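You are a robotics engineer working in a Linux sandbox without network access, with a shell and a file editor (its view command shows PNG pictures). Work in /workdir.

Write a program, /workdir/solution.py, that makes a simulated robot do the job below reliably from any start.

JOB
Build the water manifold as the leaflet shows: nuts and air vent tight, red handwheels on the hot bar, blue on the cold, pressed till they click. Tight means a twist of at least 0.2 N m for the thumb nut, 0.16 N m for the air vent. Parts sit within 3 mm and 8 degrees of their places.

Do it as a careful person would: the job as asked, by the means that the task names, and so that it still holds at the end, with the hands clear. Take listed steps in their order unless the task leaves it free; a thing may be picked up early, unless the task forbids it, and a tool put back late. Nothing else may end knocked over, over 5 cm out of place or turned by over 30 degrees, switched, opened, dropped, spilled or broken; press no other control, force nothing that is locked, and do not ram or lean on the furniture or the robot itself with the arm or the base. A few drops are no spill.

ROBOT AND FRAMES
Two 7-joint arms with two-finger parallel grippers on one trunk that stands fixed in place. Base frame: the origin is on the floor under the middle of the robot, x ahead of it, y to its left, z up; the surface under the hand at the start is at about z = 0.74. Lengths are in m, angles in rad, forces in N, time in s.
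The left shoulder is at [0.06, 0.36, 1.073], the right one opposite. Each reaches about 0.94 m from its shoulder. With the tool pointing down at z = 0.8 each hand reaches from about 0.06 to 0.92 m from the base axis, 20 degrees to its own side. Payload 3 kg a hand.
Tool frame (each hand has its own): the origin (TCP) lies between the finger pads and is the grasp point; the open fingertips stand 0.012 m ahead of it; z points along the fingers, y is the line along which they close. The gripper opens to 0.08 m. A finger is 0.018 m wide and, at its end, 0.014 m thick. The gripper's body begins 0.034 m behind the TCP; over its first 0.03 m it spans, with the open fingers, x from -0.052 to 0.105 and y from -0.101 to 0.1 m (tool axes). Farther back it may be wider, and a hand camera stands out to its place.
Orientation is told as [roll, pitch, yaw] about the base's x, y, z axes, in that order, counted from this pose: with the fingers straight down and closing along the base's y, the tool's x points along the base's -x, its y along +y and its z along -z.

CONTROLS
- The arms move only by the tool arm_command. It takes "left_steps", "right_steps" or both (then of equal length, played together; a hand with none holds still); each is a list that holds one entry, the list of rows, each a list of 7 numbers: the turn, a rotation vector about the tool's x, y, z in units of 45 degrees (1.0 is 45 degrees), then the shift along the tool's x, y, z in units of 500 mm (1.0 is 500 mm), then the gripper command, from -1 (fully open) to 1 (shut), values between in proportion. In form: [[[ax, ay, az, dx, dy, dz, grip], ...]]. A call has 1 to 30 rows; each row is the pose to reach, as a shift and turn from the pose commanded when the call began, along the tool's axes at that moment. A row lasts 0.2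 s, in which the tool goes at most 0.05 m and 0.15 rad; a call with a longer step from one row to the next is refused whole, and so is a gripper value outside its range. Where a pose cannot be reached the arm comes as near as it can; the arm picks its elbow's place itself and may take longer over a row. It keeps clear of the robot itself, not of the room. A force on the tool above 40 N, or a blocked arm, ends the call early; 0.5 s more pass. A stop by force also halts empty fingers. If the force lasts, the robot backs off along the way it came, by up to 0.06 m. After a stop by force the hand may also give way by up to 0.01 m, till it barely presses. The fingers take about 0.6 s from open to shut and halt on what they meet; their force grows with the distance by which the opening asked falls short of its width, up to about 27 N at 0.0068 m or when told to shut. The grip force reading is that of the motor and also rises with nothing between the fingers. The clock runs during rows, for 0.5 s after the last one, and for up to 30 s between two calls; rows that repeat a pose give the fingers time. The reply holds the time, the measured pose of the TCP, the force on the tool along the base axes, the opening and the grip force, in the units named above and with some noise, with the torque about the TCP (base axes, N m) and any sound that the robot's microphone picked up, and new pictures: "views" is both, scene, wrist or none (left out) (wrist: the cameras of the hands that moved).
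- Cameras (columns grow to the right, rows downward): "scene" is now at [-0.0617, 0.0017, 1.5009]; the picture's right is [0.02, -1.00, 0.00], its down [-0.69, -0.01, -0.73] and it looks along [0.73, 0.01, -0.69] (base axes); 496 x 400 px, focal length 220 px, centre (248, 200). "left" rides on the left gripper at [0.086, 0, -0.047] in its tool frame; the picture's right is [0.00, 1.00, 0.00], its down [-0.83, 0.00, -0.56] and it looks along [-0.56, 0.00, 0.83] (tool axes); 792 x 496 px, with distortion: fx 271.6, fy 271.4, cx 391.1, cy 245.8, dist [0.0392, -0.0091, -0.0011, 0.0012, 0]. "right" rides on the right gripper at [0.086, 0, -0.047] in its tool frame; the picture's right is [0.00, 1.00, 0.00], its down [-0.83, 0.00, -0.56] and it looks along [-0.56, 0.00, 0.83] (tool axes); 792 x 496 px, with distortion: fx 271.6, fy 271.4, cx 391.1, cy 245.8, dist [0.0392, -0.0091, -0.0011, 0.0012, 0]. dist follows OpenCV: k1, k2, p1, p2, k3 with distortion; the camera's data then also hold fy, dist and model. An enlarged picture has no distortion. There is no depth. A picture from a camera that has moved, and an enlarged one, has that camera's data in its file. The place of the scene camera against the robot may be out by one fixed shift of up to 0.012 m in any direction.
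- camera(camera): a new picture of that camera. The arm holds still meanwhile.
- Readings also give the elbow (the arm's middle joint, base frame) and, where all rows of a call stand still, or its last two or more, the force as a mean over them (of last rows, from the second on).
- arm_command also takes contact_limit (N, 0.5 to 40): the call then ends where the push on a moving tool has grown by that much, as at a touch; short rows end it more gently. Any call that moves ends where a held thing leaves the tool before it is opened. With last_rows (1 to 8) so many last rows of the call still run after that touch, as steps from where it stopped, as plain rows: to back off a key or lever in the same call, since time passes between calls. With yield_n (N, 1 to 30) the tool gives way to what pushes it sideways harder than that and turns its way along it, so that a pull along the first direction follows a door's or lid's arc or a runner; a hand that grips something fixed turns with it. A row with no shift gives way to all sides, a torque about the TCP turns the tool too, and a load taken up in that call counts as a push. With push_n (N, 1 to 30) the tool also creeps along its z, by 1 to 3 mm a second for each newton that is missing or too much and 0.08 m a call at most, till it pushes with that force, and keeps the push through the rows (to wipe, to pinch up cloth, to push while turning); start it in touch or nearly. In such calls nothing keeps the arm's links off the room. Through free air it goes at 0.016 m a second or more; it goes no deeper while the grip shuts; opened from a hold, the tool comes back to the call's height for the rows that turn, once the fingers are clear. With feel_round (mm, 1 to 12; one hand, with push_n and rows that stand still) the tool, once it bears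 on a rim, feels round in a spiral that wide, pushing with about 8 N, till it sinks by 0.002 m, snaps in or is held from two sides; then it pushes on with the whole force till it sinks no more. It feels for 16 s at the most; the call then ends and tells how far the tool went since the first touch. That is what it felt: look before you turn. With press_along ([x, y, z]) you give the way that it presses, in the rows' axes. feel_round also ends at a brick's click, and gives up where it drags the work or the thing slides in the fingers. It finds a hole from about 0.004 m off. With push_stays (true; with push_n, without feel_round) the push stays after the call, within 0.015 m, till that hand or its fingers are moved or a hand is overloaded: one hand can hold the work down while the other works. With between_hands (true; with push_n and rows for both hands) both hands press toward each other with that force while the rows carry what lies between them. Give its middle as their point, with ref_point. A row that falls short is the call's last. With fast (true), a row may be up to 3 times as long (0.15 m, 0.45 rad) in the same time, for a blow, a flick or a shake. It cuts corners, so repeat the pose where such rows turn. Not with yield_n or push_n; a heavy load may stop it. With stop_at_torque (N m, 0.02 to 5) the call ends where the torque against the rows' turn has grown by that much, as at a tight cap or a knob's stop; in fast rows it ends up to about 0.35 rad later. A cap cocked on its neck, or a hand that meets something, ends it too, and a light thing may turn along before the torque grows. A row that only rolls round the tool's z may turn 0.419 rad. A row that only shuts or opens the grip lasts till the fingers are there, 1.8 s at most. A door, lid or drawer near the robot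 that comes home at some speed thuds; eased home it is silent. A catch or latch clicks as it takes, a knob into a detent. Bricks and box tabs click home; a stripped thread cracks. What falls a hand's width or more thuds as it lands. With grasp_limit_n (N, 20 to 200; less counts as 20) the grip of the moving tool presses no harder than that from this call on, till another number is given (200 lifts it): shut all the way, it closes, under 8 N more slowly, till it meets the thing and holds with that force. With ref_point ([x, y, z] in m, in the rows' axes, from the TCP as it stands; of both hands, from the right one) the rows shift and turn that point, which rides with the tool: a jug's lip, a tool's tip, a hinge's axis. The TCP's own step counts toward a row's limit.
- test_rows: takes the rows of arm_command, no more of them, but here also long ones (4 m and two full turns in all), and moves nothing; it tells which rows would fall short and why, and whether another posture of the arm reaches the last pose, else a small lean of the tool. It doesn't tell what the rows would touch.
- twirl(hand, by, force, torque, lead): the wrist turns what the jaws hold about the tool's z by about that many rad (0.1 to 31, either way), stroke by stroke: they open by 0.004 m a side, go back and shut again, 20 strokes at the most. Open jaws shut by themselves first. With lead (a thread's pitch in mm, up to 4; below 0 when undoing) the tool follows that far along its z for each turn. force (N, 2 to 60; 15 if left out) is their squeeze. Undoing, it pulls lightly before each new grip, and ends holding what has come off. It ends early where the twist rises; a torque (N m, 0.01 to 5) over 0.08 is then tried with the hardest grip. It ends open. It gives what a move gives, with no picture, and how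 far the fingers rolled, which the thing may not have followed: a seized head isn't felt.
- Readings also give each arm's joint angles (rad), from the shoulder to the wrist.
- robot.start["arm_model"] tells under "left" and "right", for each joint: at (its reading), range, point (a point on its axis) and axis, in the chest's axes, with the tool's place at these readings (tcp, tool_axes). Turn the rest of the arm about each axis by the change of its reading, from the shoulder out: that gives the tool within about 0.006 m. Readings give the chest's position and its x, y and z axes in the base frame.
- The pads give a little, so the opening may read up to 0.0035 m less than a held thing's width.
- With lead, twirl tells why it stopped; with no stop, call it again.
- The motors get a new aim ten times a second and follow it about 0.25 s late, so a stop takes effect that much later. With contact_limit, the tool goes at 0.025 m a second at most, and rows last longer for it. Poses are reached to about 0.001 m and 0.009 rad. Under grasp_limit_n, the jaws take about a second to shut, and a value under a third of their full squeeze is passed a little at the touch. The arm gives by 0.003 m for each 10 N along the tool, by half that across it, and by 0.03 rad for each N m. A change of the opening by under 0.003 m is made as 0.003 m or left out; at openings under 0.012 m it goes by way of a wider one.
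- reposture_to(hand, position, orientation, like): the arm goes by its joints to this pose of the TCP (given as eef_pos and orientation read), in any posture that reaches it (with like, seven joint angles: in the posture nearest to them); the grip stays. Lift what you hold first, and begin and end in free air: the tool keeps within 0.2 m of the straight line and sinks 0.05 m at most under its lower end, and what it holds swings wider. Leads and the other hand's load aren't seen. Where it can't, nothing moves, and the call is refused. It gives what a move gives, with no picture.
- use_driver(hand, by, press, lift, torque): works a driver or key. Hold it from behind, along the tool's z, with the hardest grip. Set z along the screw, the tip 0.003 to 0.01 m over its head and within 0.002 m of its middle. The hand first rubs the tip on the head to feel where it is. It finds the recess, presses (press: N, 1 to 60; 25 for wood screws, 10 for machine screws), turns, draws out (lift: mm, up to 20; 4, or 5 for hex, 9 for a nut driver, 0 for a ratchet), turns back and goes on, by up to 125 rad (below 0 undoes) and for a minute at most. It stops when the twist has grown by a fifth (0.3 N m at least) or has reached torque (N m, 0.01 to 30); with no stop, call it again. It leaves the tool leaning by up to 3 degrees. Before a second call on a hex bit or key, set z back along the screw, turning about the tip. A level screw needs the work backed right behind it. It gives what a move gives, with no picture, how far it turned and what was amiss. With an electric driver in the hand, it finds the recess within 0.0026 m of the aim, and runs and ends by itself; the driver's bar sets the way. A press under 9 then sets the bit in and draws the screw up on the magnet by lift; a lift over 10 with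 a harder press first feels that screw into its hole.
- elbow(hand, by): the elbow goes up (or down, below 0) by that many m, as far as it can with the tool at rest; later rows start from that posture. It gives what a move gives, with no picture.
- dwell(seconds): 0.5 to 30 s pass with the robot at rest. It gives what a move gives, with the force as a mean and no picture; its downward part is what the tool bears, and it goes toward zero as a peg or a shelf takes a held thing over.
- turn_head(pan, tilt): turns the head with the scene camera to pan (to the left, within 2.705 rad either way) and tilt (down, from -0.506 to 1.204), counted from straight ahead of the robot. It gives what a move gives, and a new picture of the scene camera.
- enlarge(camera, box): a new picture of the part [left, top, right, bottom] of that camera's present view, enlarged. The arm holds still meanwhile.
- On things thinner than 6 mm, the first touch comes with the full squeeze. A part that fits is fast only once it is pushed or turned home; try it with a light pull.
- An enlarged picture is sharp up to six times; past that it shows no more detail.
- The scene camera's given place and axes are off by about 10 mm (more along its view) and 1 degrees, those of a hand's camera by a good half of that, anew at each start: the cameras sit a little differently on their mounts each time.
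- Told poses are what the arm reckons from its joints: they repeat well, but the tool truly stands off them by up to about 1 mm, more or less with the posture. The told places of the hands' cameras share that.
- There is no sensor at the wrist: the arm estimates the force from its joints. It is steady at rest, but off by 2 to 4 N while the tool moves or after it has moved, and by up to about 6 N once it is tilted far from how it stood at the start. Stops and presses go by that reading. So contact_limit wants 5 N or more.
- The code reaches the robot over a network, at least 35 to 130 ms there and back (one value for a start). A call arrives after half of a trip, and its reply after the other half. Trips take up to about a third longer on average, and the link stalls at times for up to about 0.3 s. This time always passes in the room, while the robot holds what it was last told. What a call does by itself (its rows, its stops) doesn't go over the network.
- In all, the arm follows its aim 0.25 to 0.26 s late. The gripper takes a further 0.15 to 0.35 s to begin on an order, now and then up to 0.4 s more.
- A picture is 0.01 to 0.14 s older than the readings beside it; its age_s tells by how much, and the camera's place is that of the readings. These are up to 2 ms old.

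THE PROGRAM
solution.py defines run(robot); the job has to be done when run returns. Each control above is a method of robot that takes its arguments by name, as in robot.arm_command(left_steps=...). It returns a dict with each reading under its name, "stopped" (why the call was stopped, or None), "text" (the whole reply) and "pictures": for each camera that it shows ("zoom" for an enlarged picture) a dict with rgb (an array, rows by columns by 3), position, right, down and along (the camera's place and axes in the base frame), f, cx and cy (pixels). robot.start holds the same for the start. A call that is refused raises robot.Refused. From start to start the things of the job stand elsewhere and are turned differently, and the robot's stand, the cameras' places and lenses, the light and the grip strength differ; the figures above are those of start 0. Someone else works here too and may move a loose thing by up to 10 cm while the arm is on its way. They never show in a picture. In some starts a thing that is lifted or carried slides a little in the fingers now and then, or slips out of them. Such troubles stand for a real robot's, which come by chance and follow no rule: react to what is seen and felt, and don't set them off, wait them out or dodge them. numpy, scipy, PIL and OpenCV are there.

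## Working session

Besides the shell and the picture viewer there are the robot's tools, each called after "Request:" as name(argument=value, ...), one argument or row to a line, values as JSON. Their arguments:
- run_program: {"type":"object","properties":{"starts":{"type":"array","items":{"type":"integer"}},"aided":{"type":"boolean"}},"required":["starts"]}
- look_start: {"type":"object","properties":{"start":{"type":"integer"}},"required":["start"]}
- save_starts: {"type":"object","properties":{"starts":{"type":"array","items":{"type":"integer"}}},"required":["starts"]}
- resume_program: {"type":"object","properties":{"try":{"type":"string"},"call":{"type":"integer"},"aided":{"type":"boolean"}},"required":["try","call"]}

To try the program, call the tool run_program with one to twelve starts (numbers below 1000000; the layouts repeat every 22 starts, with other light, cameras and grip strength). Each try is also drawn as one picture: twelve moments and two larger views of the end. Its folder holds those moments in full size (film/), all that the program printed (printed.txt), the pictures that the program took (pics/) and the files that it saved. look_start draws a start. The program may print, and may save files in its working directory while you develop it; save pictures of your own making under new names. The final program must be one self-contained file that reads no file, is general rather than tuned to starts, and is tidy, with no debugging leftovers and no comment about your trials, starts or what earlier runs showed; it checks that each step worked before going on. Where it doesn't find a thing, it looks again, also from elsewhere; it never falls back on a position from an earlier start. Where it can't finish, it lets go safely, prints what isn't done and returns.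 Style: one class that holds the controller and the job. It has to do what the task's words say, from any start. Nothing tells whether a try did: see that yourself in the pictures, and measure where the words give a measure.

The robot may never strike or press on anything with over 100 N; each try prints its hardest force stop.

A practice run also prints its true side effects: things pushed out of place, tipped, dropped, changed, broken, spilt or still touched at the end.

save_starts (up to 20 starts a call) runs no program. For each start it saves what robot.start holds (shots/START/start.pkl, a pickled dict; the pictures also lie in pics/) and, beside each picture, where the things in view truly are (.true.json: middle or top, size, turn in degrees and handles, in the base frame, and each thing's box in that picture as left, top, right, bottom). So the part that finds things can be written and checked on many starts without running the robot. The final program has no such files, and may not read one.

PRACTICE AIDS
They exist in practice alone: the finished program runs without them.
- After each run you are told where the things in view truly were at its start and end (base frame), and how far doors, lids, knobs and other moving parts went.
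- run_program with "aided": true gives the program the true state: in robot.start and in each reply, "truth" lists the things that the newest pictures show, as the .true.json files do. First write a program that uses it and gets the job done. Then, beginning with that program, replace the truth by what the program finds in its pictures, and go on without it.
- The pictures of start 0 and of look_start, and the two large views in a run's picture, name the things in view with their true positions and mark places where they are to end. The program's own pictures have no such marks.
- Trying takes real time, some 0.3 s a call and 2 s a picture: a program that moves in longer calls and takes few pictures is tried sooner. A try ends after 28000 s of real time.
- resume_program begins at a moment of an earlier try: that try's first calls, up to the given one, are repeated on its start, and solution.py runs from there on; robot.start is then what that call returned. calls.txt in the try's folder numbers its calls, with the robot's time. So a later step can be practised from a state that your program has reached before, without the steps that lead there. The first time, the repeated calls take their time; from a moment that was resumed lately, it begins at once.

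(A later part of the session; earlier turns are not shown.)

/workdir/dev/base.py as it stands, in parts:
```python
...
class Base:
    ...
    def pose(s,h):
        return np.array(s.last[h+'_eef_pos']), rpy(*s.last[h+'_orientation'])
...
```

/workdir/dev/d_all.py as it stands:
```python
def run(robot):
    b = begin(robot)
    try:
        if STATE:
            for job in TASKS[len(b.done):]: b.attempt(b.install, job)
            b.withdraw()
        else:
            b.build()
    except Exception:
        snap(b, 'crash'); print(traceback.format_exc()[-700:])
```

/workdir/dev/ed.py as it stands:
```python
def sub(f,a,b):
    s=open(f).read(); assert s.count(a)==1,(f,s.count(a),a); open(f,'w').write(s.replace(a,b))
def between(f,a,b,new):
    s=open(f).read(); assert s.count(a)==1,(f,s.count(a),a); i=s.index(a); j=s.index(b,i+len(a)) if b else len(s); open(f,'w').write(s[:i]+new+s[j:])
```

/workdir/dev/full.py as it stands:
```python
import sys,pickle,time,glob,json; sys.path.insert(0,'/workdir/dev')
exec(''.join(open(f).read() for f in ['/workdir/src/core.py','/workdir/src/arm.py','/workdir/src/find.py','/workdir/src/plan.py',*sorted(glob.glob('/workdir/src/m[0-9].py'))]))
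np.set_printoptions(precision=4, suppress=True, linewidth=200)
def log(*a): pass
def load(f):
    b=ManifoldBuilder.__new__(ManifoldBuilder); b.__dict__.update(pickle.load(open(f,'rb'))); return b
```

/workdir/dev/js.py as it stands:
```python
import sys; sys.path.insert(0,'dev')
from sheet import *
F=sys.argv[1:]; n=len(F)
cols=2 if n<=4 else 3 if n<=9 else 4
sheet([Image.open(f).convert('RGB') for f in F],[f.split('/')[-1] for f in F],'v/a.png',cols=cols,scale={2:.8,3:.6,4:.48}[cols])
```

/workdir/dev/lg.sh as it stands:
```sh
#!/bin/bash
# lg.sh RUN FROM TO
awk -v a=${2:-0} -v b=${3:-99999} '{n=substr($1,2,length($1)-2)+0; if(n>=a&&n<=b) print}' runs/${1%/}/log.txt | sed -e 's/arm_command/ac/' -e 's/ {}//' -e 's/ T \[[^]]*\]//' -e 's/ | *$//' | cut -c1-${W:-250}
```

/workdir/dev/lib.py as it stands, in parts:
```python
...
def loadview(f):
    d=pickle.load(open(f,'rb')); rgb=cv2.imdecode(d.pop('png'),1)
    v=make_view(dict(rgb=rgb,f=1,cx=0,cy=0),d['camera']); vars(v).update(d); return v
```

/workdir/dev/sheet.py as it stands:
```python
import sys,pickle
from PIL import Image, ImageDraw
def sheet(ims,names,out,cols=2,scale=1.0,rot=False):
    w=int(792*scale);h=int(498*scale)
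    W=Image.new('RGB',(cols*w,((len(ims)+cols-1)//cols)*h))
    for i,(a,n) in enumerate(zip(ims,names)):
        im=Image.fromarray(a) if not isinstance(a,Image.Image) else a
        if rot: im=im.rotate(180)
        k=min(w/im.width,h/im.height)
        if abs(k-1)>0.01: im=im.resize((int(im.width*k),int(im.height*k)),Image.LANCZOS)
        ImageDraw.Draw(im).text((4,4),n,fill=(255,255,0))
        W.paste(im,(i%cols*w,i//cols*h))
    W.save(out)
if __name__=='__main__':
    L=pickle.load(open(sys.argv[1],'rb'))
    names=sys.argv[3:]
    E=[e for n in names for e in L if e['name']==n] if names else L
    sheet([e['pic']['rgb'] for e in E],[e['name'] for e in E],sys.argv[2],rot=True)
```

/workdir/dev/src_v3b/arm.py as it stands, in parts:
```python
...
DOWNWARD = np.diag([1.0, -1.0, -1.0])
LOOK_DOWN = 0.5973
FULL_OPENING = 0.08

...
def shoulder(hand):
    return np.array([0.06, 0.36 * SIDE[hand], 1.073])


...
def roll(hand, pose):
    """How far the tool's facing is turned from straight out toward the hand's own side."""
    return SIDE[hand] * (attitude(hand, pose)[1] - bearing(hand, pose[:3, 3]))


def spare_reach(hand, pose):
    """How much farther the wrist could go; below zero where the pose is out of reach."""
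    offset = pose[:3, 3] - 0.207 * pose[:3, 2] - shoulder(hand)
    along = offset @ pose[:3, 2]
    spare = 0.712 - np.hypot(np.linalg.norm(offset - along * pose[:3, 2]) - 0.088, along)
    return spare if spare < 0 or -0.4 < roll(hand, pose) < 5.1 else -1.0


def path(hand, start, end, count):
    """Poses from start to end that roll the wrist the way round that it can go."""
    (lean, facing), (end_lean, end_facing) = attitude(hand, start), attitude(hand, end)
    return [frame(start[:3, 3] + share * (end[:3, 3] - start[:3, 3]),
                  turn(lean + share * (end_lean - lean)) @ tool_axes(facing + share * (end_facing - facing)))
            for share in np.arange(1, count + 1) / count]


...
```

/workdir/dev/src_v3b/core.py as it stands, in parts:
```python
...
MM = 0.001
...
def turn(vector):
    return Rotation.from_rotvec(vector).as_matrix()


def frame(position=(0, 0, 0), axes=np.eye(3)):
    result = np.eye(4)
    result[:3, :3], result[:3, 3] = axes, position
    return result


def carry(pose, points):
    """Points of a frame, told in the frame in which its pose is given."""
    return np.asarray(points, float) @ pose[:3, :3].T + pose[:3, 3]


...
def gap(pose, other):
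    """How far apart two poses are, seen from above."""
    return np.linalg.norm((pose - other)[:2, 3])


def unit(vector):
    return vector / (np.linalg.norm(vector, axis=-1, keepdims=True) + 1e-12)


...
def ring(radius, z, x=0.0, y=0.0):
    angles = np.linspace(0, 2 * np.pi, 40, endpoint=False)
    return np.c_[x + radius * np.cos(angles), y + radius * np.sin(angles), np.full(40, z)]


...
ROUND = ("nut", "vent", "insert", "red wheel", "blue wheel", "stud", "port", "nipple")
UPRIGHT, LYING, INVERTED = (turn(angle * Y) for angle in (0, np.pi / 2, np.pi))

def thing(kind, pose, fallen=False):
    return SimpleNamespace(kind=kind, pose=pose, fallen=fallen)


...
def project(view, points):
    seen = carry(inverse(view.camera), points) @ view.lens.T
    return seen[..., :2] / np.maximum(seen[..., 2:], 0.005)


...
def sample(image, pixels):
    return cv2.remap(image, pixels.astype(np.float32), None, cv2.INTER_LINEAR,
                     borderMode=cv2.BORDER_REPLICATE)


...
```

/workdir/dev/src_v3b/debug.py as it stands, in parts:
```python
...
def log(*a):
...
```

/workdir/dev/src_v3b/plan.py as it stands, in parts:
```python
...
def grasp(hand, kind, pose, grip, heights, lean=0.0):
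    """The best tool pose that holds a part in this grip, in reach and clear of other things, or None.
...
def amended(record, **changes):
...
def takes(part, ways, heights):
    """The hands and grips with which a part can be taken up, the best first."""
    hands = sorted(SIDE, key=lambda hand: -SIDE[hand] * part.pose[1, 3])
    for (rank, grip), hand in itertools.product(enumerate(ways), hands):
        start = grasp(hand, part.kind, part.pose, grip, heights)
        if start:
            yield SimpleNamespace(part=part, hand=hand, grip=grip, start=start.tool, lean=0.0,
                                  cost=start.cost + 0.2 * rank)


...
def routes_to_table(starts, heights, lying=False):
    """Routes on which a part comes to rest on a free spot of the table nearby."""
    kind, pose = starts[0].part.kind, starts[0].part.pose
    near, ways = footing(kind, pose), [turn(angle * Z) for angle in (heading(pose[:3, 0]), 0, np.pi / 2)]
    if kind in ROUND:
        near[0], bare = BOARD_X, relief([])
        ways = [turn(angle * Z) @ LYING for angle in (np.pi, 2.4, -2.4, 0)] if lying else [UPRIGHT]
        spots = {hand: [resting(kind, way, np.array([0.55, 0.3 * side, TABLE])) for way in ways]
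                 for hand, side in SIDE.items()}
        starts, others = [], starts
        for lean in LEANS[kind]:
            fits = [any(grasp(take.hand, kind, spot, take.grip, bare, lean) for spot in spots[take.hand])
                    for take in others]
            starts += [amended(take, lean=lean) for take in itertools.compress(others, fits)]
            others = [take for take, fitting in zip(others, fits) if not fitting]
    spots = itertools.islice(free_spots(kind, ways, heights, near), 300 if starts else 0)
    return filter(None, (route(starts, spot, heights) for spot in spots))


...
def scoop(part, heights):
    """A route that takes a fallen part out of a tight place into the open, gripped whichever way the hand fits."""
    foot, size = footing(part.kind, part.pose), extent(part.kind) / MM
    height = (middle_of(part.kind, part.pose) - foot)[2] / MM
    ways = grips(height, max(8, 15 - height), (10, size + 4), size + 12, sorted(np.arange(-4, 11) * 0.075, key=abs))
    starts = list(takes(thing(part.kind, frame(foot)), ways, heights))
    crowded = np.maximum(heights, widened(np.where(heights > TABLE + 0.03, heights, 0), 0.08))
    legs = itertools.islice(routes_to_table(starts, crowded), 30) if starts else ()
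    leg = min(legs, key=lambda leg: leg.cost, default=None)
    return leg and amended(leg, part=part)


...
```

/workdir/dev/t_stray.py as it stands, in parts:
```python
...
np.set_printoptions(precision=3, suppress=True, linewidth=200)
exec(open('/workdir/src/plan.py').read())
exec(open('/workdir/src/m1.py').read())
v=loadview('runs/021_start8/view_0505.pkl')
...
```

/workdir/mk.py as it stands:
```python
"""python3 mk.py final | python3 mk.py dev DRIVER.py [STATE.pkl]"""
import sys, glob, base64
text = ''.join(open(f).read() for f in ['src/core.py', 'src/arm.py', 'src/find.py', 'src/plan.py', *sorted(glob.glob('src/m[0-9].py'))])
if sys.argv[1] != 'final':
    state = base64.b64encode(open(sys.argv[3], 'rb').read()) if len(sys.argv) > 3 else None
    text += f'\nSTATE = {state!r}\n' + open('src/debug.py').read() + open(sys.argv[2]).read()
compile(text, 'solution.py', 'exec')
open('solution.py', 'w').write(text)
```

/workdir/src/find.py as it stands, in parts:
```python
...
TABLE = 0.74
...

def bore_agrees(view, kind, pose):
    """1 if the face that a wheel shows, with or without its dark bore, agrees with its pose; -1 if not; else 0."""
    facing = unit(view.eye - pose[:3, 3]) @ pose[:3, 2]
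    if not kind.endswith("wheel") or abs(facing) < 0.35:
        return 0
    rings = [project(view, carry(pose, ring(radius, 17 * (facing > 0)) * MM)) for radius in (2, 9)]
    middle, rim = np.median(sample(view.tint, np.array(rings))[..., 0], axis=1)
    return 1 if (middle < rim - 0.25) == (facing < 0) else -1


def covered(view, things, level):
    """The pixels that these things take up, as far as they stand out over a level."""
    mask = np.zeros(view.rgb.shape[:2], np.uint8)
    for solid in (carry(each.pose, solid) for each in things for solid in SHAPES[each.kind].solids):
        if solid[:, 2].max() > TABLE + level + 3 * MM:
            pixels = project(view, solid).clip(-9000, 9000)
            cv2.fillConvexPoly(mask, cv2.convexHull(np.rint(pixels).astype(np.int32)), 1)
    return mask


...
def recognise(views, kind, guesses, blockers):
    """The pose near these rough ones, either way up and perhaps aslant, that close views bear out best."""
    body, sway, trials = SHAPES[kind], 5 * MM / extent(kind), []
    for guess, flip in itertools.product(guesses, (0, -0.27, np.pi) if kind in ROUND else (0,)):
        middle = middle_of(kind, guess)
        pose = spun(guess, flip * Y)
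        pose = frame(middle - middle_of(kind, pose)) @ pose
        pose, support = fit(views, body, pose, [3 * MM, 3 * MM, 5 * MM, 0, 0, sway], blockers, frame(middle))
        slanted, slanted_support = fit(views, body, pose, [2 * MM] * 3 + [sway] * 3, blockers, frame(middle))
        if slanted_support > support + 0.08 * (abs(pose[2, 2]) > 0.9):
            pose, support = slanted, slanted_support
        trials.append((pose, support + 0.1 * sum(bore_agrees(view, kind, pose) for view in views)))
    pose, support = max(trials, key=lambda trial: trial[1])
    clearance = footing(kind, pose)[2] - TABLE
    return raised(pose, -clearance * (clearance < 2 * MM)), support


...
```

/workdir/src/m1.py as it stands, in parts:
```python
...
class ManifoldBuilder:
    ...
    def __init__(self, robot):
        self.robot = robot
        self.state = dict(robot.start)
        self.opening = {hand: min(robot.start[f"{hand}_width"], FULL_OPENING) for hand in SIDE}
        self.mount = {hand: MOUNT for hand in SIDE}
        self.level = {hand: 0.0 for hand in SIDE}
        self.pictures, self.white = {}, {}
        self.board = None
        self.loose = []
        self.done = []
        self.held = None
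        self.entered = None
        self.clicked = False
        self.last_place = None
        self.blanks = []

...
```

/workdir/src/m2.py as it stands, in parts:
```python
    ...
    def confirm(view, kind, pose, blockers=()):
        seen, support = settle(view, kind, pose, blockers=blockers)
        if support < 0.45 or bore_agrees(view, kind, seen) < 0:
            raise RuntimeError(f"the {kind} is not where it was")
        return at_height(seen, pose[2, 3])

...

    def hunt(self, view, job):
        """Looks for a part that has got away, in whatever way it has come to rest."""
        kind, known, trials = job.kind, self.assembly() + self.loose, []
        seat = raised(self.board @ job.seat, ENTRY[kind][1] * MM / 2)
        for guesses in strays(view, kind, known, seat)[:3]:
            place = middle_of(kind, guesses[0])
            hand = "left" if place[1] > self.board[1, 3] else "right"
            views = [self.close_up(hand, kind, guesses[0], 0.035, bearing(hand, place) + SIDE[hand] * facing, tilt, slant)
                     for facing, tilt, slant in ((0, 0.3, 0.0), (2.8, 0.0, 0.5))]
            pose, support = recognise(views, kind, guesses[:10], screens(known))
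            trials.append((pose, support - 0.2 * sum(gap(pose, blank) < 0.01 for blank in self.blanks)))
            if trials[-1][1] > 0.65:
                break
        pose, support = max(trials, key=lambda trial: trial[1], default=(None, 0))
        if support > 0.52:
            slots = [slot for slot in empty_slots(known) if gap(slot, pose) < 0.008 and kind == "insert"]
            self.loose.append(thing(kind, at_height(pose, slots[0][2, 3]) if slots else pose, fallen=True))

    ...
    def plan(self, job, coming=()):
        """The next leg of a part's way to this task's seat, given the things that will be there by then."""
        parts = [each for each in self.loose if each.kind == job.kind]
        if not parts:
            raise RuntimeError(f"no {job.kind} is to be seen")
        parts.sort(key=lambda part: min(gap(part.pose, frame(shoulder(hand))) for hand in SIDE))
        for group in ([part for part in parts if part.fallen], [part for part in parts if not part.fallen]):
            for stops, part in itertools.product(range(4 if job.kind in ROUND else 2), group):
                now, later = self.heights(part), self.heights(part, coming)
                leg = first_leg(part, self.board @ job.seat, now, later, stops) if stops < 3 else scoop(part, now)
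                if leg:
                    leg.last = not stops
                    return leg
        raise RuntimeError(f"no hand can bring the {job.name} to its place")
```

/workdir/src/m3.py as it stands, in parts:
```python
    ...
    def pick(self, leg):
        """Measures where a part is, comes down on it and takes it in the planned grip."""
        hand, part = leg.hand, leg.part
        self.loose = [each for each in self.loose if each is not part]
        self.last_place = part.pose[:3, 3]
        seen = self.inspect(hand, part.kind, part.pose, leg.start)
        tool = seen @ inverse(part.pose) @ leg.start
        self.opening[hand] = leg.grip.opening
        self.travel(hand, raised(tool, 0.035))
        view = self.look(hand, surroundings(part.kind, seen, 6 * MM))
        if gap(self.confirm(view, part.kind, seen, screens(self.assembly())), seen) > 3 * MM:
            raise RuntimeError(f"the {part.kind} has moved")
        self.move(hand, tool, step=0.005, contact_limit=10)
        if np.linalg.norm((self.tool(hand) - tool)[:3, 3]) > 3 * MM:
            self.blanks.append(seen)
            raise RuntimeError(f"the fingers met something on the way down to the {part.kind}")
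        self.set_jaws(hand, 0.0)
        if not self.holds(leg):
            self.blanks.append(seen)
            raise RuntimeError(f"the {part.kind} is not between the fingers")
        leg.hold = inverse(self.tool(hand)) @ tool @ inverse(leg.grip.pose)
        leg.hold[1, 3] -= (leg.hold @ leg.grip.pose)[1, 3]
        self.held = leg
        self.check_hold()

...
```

```bash
cd /workdir && python3 - <<'E'
exec(open('dev/ed.py').read())
f='src/find.py'
between(f,'def bore_agrees','def covered','''def wrong_way_up(view, kind, pose):
    """Whether a wheel shows its dark bore where this pose has its cap, or the other way round."""
    facing = unit(view.eye - pose[:3, 3]) @ pose[:3, 2]
    if not kind.endswith("wheel") or abs(facing) < 0.55:
        return False
    rings = [project(view, carry(pose, ring(radius, 17 * (facing > 0)) * MM)) for radius in (2, 9)]
    middle, rim = np.median(sample(view.tint, np.array(rings))[..., 0], axis=1)
    return (middle < rim - 0.4) == (facing > 0)


''')
sub(f,'support + 0.1 * sum(bore_agrees(view, kind, pose) for view in views)','support - 0.2 * sum(wrong_way_up(view, kind, pose) for view in views)')
sub('src/m2.py','bore_agrees(view, kind, seen) < 0','wrong_way_up(view, kind, seen)')
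E
cat > dev/t_rec.py <<'E'
exec(open('/workdir/dev/lib.py').read())
import glob,re
for run in sys.argv[1:]:
    L=open(run+'/log.txt').read().splitlines()
    logs={int(re.match(r'\[(\d+)',l)[1]):l.strip() for l in L if 'recognised' in l}
    for g in sorted(glob.glob(run+'/guess*.pkl')):
        n=g[-8:-4]; kind,guesses=pickle.load(open(g,'rb'))
        if float(logs[int(n)].split()[-1])<0.25 or kind!='insert': continue
        vs=[loadview(f'{run}/view_close{n}_{i}.pkl') for i in (0,1)]
        print(n,len(guesses),logs[int(n)][20:],flush=True)
E
python3 dev/t_rec.py runs/024_start15 | head -40; grep -E "TROUBLE|DROP" runs/024_start15/log.txt runs/024_start6/log.txt | cut -c1-150
```

```text
0371 4 nsert [0.8023 0.4057 0.7609] [0. 0. 1.] foot 0.0 sup 0.86
0391 3 nsert [0.8075 0.5066 0.7609] [0. 0. 1.] foot 0.0 sup 0.84
0411 4 nsert [0.6815 0.5664 0.7513] [ 0.97 -0.26  0.  ] foot 0.0 sup 0.67
0417 4 nsert [0.6568 0.4624 0.7611] [-0.36 -0.16  0.92] foot 0.0 sup 0.31
0423 4 nsert [0.9401 0.2129 0.7812] [-0.43 -0.9   0.03] foot 29.7 sup 0.5
0443 4 nsert [0.698  0.546  0.7515] [-0.73 -0.68 -0.04] foot 0.0 sup 0.63
0455 2 nsert [0.8036 0.4569 0.7776] [ 0.09 -0.01  1.  ] foot 16.4 sup 0.38
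0475 4 nsert [0.6954 0.5522 0.7513] [-1.   -0.01  0.  ] foot 0.0 sup 0.71
0508 4 nsert [0.6966 0.5199 0.7609] [0. 0. 1.] foot 0.0 sup 0.92
0563 4 nsert [0.6498 0.4616 0.7514] [-1.   -0.08  0.02] foot 0.0 sup 0.7
0569 4 nsert [0.9418 0.2305 0.7809] [-0.47 -0.88 -0.  ] foot 29.6 sup 0.46
0574 2 nsert [0.8495 0.5037 0.7817] [0.03 0.01 1.  ] foot 20.7 sup 0.26
0594 4 nsert [0.6512 0.4885 0.7537] [-0.91 -0.1   0.41] foot 0.0 sup 0.41
0600 4 nsert [0.9415 0.2161 0.7795] [ 1.   -0.    0.03] foot 28.0 sup 0.42
0605 2 nsert [0.8529 0.4541 0.7773] [ 0.15 -0.03  0.99] foot 15.9 sup 0.33
0621 4 nsert [0.6482 0.4883 0.7513] [-0.99 -0.11  0.  ] foot 0.0 sup 0.62
0627 4 nsert [0.9415 0.2115 0.78  ] [-0.39 -0.88  0.27] foot 27.6 sup 0.47
0651 4 nsert [0.6484 0.4882 0.7514] [-0.99 -0.11  0.02] foot 0.0 sup 0.62
0663 2 nsert [0.8029 0.4571 0.7785] [ 0.21 -0.08  0.98] foot 17.0 sup 0.25
0679 4 nsert [0.6485 0.4882 0.7513] [-0.99 -0.11  0.  ] foot 0.0 sup 0.67
0691 2 nsert [0.8032 0.4571 0.7782] [ 0.1  -0.02  0.99] foot 16.9 sup 0.35
0707 4 nsert [0.6486 0.4883 0.7516] [-0.99 -0.1   0.05] foot 0.0 sup 0.67
0719 2 nsert [0.8526 0.4539 0.7801] [0. 0. 1.] foot 19.2 sup 0.3
0735 4 nsert [0.6474 0.4883 0.7515] [-0.99 -0.11 -0.05] foot 0.0 sup 0.69
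0741 4 nsert [0.9404 0.2005 0.7734] [0.59 0.78 0.19] foot 21.1 sup 0.4
runs/024_start15/log.txt:[153] DROP clamp 6 30
runs/024_start15/log.txt:[154] TROUBLE injected drop
runs/024_start15/log.txt:[217] DROP nut 0 29
runs/024_start15/log.txt:[218] TROUBLE injected drop
runs/024_start15/log.txt:[358] DROP insert 2 18
runs/024_start15/log.txt:[359] TROUBLE injected drop
runs/024_start15/log.txt:[552] TROUBLE the insert is not where it was
runs/024_start15/log.txt:[610] TROUBLE the insert is not where it was
runs/024_start15/log.txt:[638] TROUBLE the fingers met something on the way down to the insert
runs/024_start15/log.txt:[668] TROUBLE the insert is not where it was
runs/024_start15/log.txt:[696] TROUBLE the insert is not where it was
runs/024_start15/log.txt:[724] TROUBLE the insert is not where it was
runs/024_start15/log.txt:[751] TROUBLE the insert is not where it was
runs/024_start6/log.txt:[169] DROP clamp 2 17
runs/024_start6/log.txt:[170] TROUBLE injected drop
runs/024_start6/log.txt:[194] TROUBLE the left hand was stopped on its way (stopped in row 4 (left hand): the held thing left the tool; the commanded 
runs/024_start6/log.txt:[279] DROP nut 0 28
runs/024_start6/log.txt:[280] TROUBLE injected drop
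runs/024_start6/log.txt:[366] DROP vent 6 13
runs/024_start6/log.txt:[367] TROUBLE injected drop
runs/024_start6/log.txt:[417] DROP insert 12 23
runs/024_start6/log.txt:[418] TROUBLE injected drop
runs/024_start6/log.txt:[546] DROP insert 4 22
runs/024_start6/log.txt:[547] TROUBLE injected drop
runs/024_start6/log.txt:[647] DROP insert 0 30
runs/024_start6/log.txt:[648] TROUBLE injected drop
runs/024_start6/log.txt:[770] DROP tilted red wheel
runs/024_start6/log.txt:[771] TROUBLE injected drop
runs/024_start6/log.txt:[838] TROUBLE no hand can bring the right red handwheel to its place
runs/024_start6/log.txt:[855] TROUBLE no hand can bring the right red handwheel to its place
runs/024_start6/log.txt:[872] TROUBLE no hand can bring the right red handwheel to its place
runs/024_start6/log.txt:[889] TROUBLE no hand can bring the right red handwheel to its place
runs/024_start6/log.txt:[906] TROUBLE no hand can bring the right red handwheel to its place
runs/024_start6/log.txt:[923] TROUBLE no hand can bring the right red handwheel to its place
runs/024_start6/log.txt:[940] TROUBLE no hand can bring the right red handwheel to its place
```

```bash
cd /workdir && W=170 dev/lg.sh 024_start15 633 752 | grep -E "plan|fit|TROUBLE|stopped|TRUTH" | head -40;  W=200 dev/lg.sh 024_start15 633 640 | grep " ac "; R=runs/024_start15; python3 dev/js.py $R/fit_063[4-8]* $R/fit_066[5-8]* $R/fit_069[3-6]*
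```

```text
[635]   fit insert [0.6691 0.4903 0.7515] d [ 0.43 -0.16  0.16] turn [ 0.     0.    -0.004] sup 0.79
[637]   fit insert [0.6692 0.4901 0.7514] d [ 0.06 -0.16  0.15] turn [ 0.     0.    -0.001] sup 0.81
[638] TROUBLE the fingers met something on the way down to the insert
[643]   fit board [0.6949 0.0705 0.7399] d [ 0.07 -0.17 -0.08] turn [0. 0. 0.] sup 0.73
[643]   fit board [0.695  0.0705 0.74  ] d [-1.01  0.53  0.02] turn [ 0.     0.    -0.007] sup 0.75
[643]   fit board [0.6995 0.0271 0.7401] d [-2.54 -0.88  0.06] turn [0.    0.    0.013] sup 0.48
[643]   fit board [0.658  0.0616 0.7399] d [ 0.03 -2.36 -0.06] turn [0.    0.    0.009] sup 0.41
[646] TRUTH [([0.738, 0.136, 0.817], 19.0, 0), ([0.805, 0.457, 0.763], -93.0, 0), ([0.648, 0.488, 0.751], -84.0, 90), ([0.857, 0.504, 0.763], -93.0, 0), ([0.855, 0.454, 0
[663] > plan middle hot insert left grip 0 [0.6549 0.4892 0.74  ] (0.0, 0.31) (0.0, 0.24) cost 0.1 LAST
[666]   fit port [0.7443 0.0763 0.7404] d [-0.45  0.54  0.39] turn [0. 0. 0.] sup 0.88
[668]   fit insert [0.6519 0.4878 0.74  ] d [-3.03 -1.37  0.03] turn [0. 0. 0.] sup 0.2
[668] TROUBLE the insert is not where it was
[671]   fit board [0.695  0.0702 0.7401] d [-0.   -0.37  0.08] turn [ 0.  0. -0.] sup 0.68
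[671]   fit board [0.695  0.0703 0.7402] d [-0.96  0.25  0.18] turn [ 0.     0.    -0.006] sup 0.71
[671]   fit board [0.6996 0.027  0.7401] d [-0.39 -1.04  0.11] turn [ 0.     0.    -0.004] sup 0.47
[671]   fit board [0.6578 0.022  0.7399] d [-0.24  0.03 -0.07] turn [ 0.     0.    -0.006] sup 0.38
[674] TRUTH [([0.738, 0.136, 0.817], 19.0, 0), ([0.805, 0.457, 0.763], -93.0, 0), ([0.648, 0.488, 0.751], -84.0, 90), ([0.857, 0.504, 0.763], -93.0, 0), ([0.855, 0.454, 0
[691] > plan middle hot insert left grip 0 [0.6555 0.4872 0.74  ] (0.0, 0.31) (0.0, 0.24) cost 0.1 LAST
[694]   fit port [0.7441 0.0766 0.74  ] d [-0.65  1.08 -0.01] turn [0. 0. 0.] sup 0.84
[696]   fit insert [0.6538 0.49   0.74  ] d [-1.71  2.77  0.04] turn [0. 0. 0.] sup 0.18
[696] TROUBLE the insert is not where it was
[699]   fit board [0.695  0.0708 0.7401] d [-0.07  0.53  0.05] turn [ 0.     0.    -0.001] sup 0.72
[699]   fit board [0.695  0.0708 0.7401] d [-0.99  0.77  0.09] turn [ 0.     0.    -0.007] sup 0.71
[699]   fit board [0.6578 0.0619 0.7399] d [-0.2  -2.15 -0.08] turn [0.    0.    0.009] sup 0.41
[699]   fit board [0.6577 0.0226 0.7399] d [-0.31  0.57 -0.08] turn [ 0.     0.    -0.007] sup 0.39
[702] TRUTH [([0.738, 0.136, 0.817], 19.0, 0), ([0.805, 0.457, 0.763], -93.0, 0), ([0.648, 0.488, 0.751], -84.0, 90), ([0.857, 0.504, 0.763], -93.0, 0), ([0.855, 0.454, 0
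[719] > plan middle hot insert left grip 0 [0.6667 0.4894 0.7401] (0.0, 0.31) (0.0, 0.23) cost 0.1 LAST
[722]   fit port [0.7443 0.0763 0.7403] d [-0.36  0.4   0.3 ] turn [0. 0. 0.] sup 0.88
[724]   fit insert [0.6654 0.49   0.74  ] d [-1.21  0.64 -0.03] turn [0. 0. 0.] sup 0.28
[724] TROUBLE the insert is not where it was
[727]   fit board [0.6948 0.0701 0.74  ] d [-0.12 -0.68  0.03] turn [0.    0.    0.001] sup 0.69
[727]   fit board [0.6948 0.0702 0.7401] d [-1.19  0.25  0.07] turn [ 0.     0.    -0.007] sup 0.73
[727]   fit board [0.6576 0.0608 0.7398] d [-0.39  0.79 -0.2 ] turn [0.    0.    0.005] sup 0.44
[727]   fit board [0.6577 0.022  0.7399] d [-0.26 -0.03 -0.07] turn [ 0.     0.    -0.006] sup 0.37
[730] TRUTH [([0.738, 0.136, 0.817], 19.0, 0), ([0.805, 0.457, 0.763], -93.0, 0), ([0.648, 0.488, 0.751], -84.0, 90), ([0.857, 0.504, 0.763], -93.0, 0), ([0.855, 0.454, 0
[746] > plan middle hot insert left grip 0 [0.6666 0.4894 0.74  ] (0.0, 0.31) (0.0, 0.24) cost 0.1 LAST
[749]   fit port [0.7443 0.0765 0.7402] d [-0.24  1.07  0.21] turn [0. 0. 0.] sup 0.77
[751]   fit insert [0.6653 0.4901 0.7399] d [-1.33  0.65 -0.12] turn [0. 0. 0.] sup 0.35
[751] TROUBLE the insert is not where it was
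[633] ac left pos [0.6344 0.4844 0.9003] w 0.0798 g 0.1 F [1.4, 1.4, -2.5]
[634] ac left pos [0.6267 0.4856 0.8997] w 0.0798 g 0.0 F [-0.5, 0.7, -0.9]
[636] ac left pos [0.6274 0.4855 0.8596] w 0.0239 g 0.1 F [-1.2, 1.8, -2.6] | left hand out of reach, approached as far as the arm can: row 3 (row 3: joint 6 at its end (1 is at the shoulder); short b
[638] ac left {'contact_limit': 10} pos [0.6287 0.4863 0.8556] w 0.0239 g 0.0 F [-1.6, -0.2, -0.3] | left hand out of reach, approached as far as the arm can: row 2 (row 2: joint 6 at its end (1 is at
[639] ac left pos [0.6286 0.4864 0.8556] w 0.03 g 0.0 F [-1.7, -0.1, -0.4]
[640] ac left pos [0.6279 0.4859 0.8993] w 0.03 g 0.1 F [1.3, 0.0, -2.3]
```

View /workdir/v/a.png

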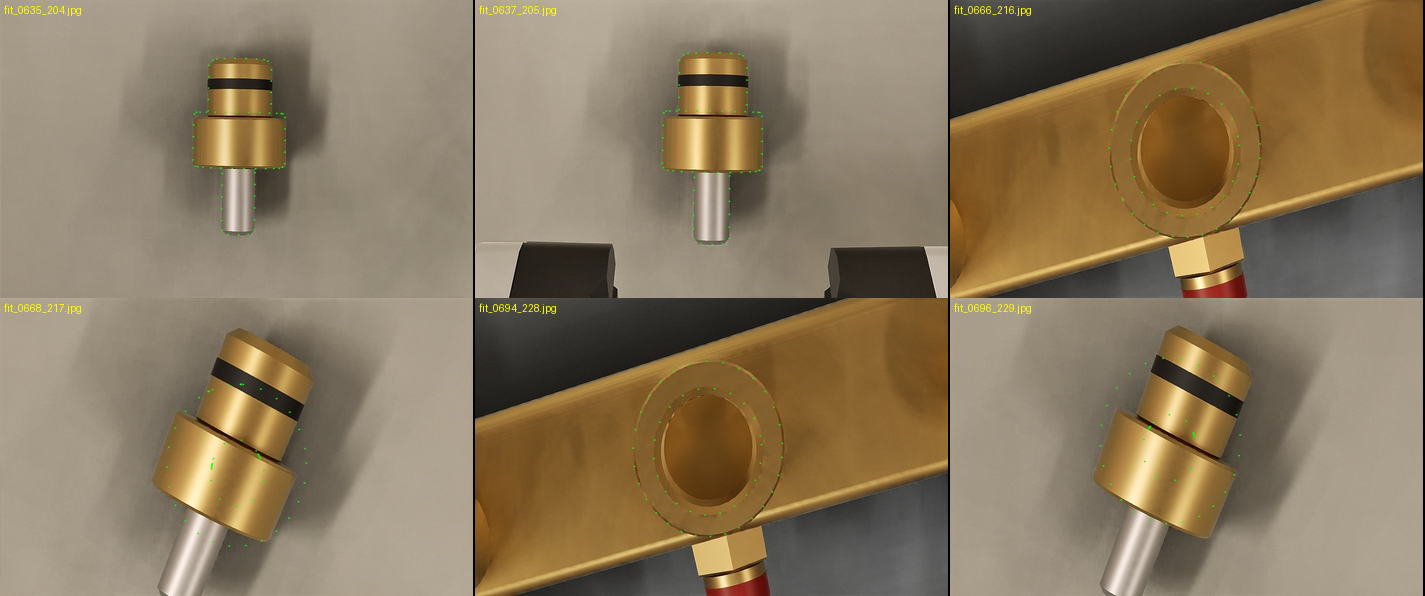

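```bash
cd /workdir && ls shots | head -3; grep -h "out of reach" runs/02[1-4]*/log.txt | grep -o "(row [0-9]*: [a-z 0-9]*" | cut -d: -f2 | sort | uniq -c; grep -h "joint 6 at" runs/02[1-4]*/log.txt | cut -c1-90 | head; grep -h "joint 6 at" runs/024_start15/log.txt | head -1 | cut -c120-700; python3 - <<'E'
import pickle,glob,numpy as np
s=pickle.load(open(glob.glob('shots/*/start.pkl')[0],'rb'))
m=s['arm_model']['left']
print({k:(v if k!='joints' else '') for k,v in m.items()})
for j in m.get('joints',[]): print(j)
E
```

```text
0
1
10
      1  joint 6
      2  joint 6 at its end 
[636] arm_command left {} pos [0.6274 0.4855 0.8596] w 0.0239 g 0.1 F [-1.2, 1.8, -2.6] T 
[638] arm_command left {'contact_limit': 10} pos [0.6287 0.4863 0.8556] w 0.0239 g 0.0 F [
hand out of reach, approached as far as the arm can: row 3 (row 3: joint 6 at its end (1 is at the shoulder); short by 0.032 m and 0.0 rad)
{'at': [0.28484, -0.23073, 0.12113, 2.36352, 0.03299, 1.00828, 0.38537], 'range': [[-2.86234, 2.86234], [-1.72788, 1.72788], [-2.86234, 2.86234], [0.10472, 3.03687], [-2.86234, 2.86234], [-0.57596, 3.12414], [-3.64774, 2.07694]], 'point': [[0.06, 0.36, 0.0], [0.06, 0.36, 0.0], [-0.0093, 0.3803, 0.3076], [0.0644, 0.3483, 0.3264], [0.405, 0.2073, 0.191], [0.405, 0.2073, 0.191], [0.4865, 0.1743, 0.0839]], 'axis': [[0.0, 0.0, -1.0], [0.2809, 0.9597, 0.0], [0.2194, -0.0642, -0.9735], [0.3917, 0.9197, 0.0276], [-0.7835, 0.3177, 0.5341], [0.3756, 0.9268, -0.0003], [0.001, -0.0001, 1.0]], 'slides': [False, False, False, False, False, False, False], 'tcp': [0.4864, 0.1743, -0.0161], 'tool_axes': [[-1.0, -0.0003, 0.001], [-0.0002, 1.0, 0.0001], [-0.001, 0.0001, -1.0]]}
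```

```bash
cd /workdir && python3 - <<'E'
exec(open('dev/ed.py').read())
f='src/arm.py'
between(f,'def spare_reach','def path','''def spare_reach(hand, pose):
    """How much farther the wrist could go; below zero where the pose is out of reach or beyond the wrist's range."""
    offset = pose[:3, 3] - 0.207 * pose[:3, 2] - shoulder(hand)
    along = offset @ pose[:3, 2]
    across = np.linalg.norm(offset - along * pose[:3, 2]) - 0.088
    span = np.hypot(along, across)
    bend = np.arctan2(across, along) - np.arccos(min((span ** 2 + 0.0476) / (0.7856 * span), 1)) - 0.212
    return 0.712 - span if span > 0.712 or bend > -0.54 and -0.4 < roll(hand, pose) < 5.1 else -1.0


''')
sub(f,'LOOK_DOWN = 0.5973\n','')
f='src/core.py'
sub(f,'UPRIGHT, LYING, INVERTED = (turn(angle * Y) for angle in (0, np.pi / 2, np.pi))','UPRIGHT, LYING = np.eye(3), turn(np.pi / 2 * Y)')
sub(f,'return SimpleNamespace(kind=kind, pose=pose, fallen=fallen)','return SimpleNamespace(kind=kind, pose=pose, fallen=fallen, failed_grips=[])')
f='src/plan.py'
sub(f,'''np.array([0.55, 0.3 * side, TABLE])) for way in ways]''','''np.array([x, 0.3 * side, TABLE])) for way in ways for x in (0.55, 0.75)]''')
sub(f,'''        start = grasp(hand, part.kind, part.pose, grip, heights)
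        if start:''','''        start = grasp(hand, part.kind, part.pose, grip, heights)
        if start and not any(np.allclose(grip.pose, failed.pose, atol=MM) for failed in part.failed_grips):''')
sub(f,'starts = list(takes(thing(part.kind, frame(foot)), ways, heights))','starts = list(takes(amended(part, pose=frame(foot)), ways, heights))')
f='src/m2.py'
sub(f,'support - 0.2 * sum(gap(pose, blank) < 0.01 for blank in self.blanks)','support - 0.06 * len(self.failed_grips(pose))')
sub(f,'''    def hunt(self''','''    def failed_grips(self, pose):
        return [miss.grip for miss in self.misses if gap(miss.part.pose, pose) < 0.01]

    def hunt(self''')
sub(f,'''        for group in ([part''','''        for part in parts:
            part.failed_grips = self.failed_grips(part.pose)
        for group in ([part''')
s=open('src/m3.py').read().replace('self.blanks.append(seen)','self.misses.append(leg)'); open('src/m3.py','w').write(s)
sub('src/m1.py','self.blanks = []','self.misses = []')
sub('src/m4.py','self.blanks','self.misses')
E
grep -n "INVERTED\|LOOK_DOWN\|blanks" src/*.py dev/d_*.py dev/t_*.py | head; cat dev/t_fall.py
```

```text
dev/t_fall.py:13:#_handwheel','red wheel',INVERTED,(0.75,-0.2,TABLE))
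dev/t_fall.py:14:case('left_nut','nut',INVERTED,(0.7,-0.2,TABLE))
dev/t_x.py:17:print('inv');tab('red wheel',INVERTED,turn(np.pi*Z)@LYING);print();tab('red wheel',INVERTED,LYING)
dev/t_x.py:18:print('nut');tab('nut',turn(np.pi*Z)@LYING,UPRIGHT);tab('nut',INVERTED,LYING)
__name__='x'; exec(open('/workdir/dev/t_plan.py').read())
def case(name,kind,axes,place):
    f=glob.glob(f'runs/021_start1/state_*_{name}.pkl')[0]; b=load2(f); job=TASKS[len(b.done)]
    b.loose=[t for t in b.loose if t.kind!=kind]+[thing(kind,resting(kind,axes,np.array(place)),True)]
    print(kind,place,axes[:,2].round(2))
    try: sim(b,job,force=True)
    except RuntimeError as e: print('   FAIL',e)
for a in (0,3.14):
    for t in (1.57,): case('left_cold_insert','insert',turn(a*Z)@turn(t*Y),(0.774,0.271,TABLE))
case('left_cold_insert','insert',turn(1*Z)@turn(1.3*Y),(0.83,0.1,TABLE))
case('left_cold_insert','insert',turn(4*Z)@turn(1.57*Y),(0.585,0.1,TABLE))
#,'vent',turn(1*Z)@LYING,(0.8,-0.2,TABLE))
#_handwheel','red wheel',INVERTED,(0.75,-0.2,TABLE))
case('left_nut','nut',INVERTED,(0.7,-0.2,TABLE))
```

```bash
cd /workdir && sed -i 's/INVERTED/turn(np.pi*Y)/' dev/t_fall.py && OMP_NUM_THREADS=1 timeout 300 python3 -u dev/t_fall.py 2>&1 | cut -c1-170 | tail -24; python3 mk.py dev dev/d_all.py
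```

```text
insert (0.774, 0.271, 0.74) [1. 0. 0.]
Traceback (most recent call last):
  File "/workdir/dev/t_fall.py", line 9, in <module>
    for t in (1.57,): case('left_cold_insert','insert',turn(a*Z)@turn(t*Y),(0.774,0.271,TABLE))
                      ~~~~^^^^^^^^^^^^^^^^^^^^^^^^^^^^^^^^^^^^^^^^^^^^^^^^^^^^^^^^^^^^^^^^^^^^^
  File "/workdir/dev/t_fall.py", line 6, in case
    try: sim(b,job,force=True)
         ~~~^^^^^^^^^^^^^^^^^^
  File "<string>", line 10, in sim
  File "<string>", line 1209, in plan
  File "<string>", line 1164, in failed_grips
AttributeError: 'ManifoldBuilder' object has no attribute 'misses'
```

```bash
cd /workdir && sed -i 's/b.__dict__.update(pickle.load(open(f,.rb.))); return b/b.misses=[]; b.__dict__.update(pickle.load(open(f,"rb"))); return b/' dev/full.py && grep -n "load2" dev/t_plan.py | head -3; OMP_NUM_THREADS=1 timeout 300 python3 -u dev/t_fall.py 2>&1 | cut -c1-170 | tail -24
```

```text
2:def load2(f):
21:    b=load2(f); print(f,len(b.loose)); PATHS.clear(); im=np.clip((b.heights()-TABLE)*2500,0,255).astype(np.uint8)
insert (0.774, 0.271, 0.74) [1. 0. 0.]
   left cold insert left grip 52 tilt 0.0 0.0 cost 1.1 [0.7531 0.271 ] ('->', array([0.696, 0.36 ]), array([0., 0., 1.])) 1.0
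   left cold insert left grip 17 tilt 0.63 0.63 cost 35.8 [0.6789 0.3512] ('->', array([0.7101, 0.3727]), array([-0.7, -0.7,  0. ])) 0.9
   left cold insert left grip 51 tilt 0.77 -0.65 cost 17.2 [0.7101 0.3727] ('->', array([0.68 , 0.344]), array([0., 0., 1.])) 0.7
   left cold insert left grip 0 tilt 0.0 0.0 cost 0.1 [0.68  0.344]  0.0
insert (0.774, 0.271, 0.74) [-1.  0.  0.]
   left cold insert left grip 52 tilt 0.0 0.0 cost 1.1 [0.7949 0.271 ] ('->', array([0.696, 0.36 ]), array([0., 0., 1.])) 1.0
   left cold insert left grip 51 tilt 0.77 -0.65 cost 17.0 [0.7132 0.3688] ('->', array([0.68 , 0.344]), array([0., 0., 1.])) 0.8
   left cold insert left grip 0 tilt 0.0 0.0 cost 0.1 [0.68  0.344]  0.0
insert (0.83, 0.1, 0.74) [0.52 0.81 0.27]
   FAIL no hand can bring the left cold insert to its place
insert (0.585, 0.1, 0.74) [-0.65 -0.76  0.  ]
   left cold insert left grip 52 tilt -0.07 -0.07 cost 4.3 [0.5972 0.1146] ('->', array([0.776, 0.328]), array([0., 0., 1.])) 1.2
   left cold insert left grip 19 tilt 0.47 0.47 cost 26.6 [0.7724 0.3078] ('->', array([0.7101, 0.3407]), array([-0.7, -0.7,  0. ])) 0.9
   left cold insert left grip 51 tilt 0.77 -0.65 cost 17.0 [0.7101 0.3407] ('->', array([0.696, 0.312]), array([0., 0., 1.])) 0.7
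   left cold insert left grip 0 tilt 0.0 0.0 cost 0.1 [0.696 0.312]  0.0
nut (0.7, -0.2, 0.74) [ 0.  0. -1.]
   left nut right grip 42 tilt 0.0 0.0 cost 1.0 [ 0.7 -0.2] ('->', array([ 0.792, -0.328]), array([0., 0., 1.])) 1.1
   left nut right grip 33 tilt 0.63 -0.52 cost 37.2 [ 0.792 -0.328] ('->', array([ 0.7025, -0.3339]), array([-0.7,  0.7,  0. ])) 5.9
   left nut right grip 11 tilt 0.79 -0.47 cost 15.9 [ 0.7025 -0.3339] ('->', array([ 0.616, -0.2  ]), array([0., 0., 1.])) 5.5
   left nut left grip 0 tilt 0.0 0.0 cost 0.6 [ 0.616 -0.2  ]  0.0
```

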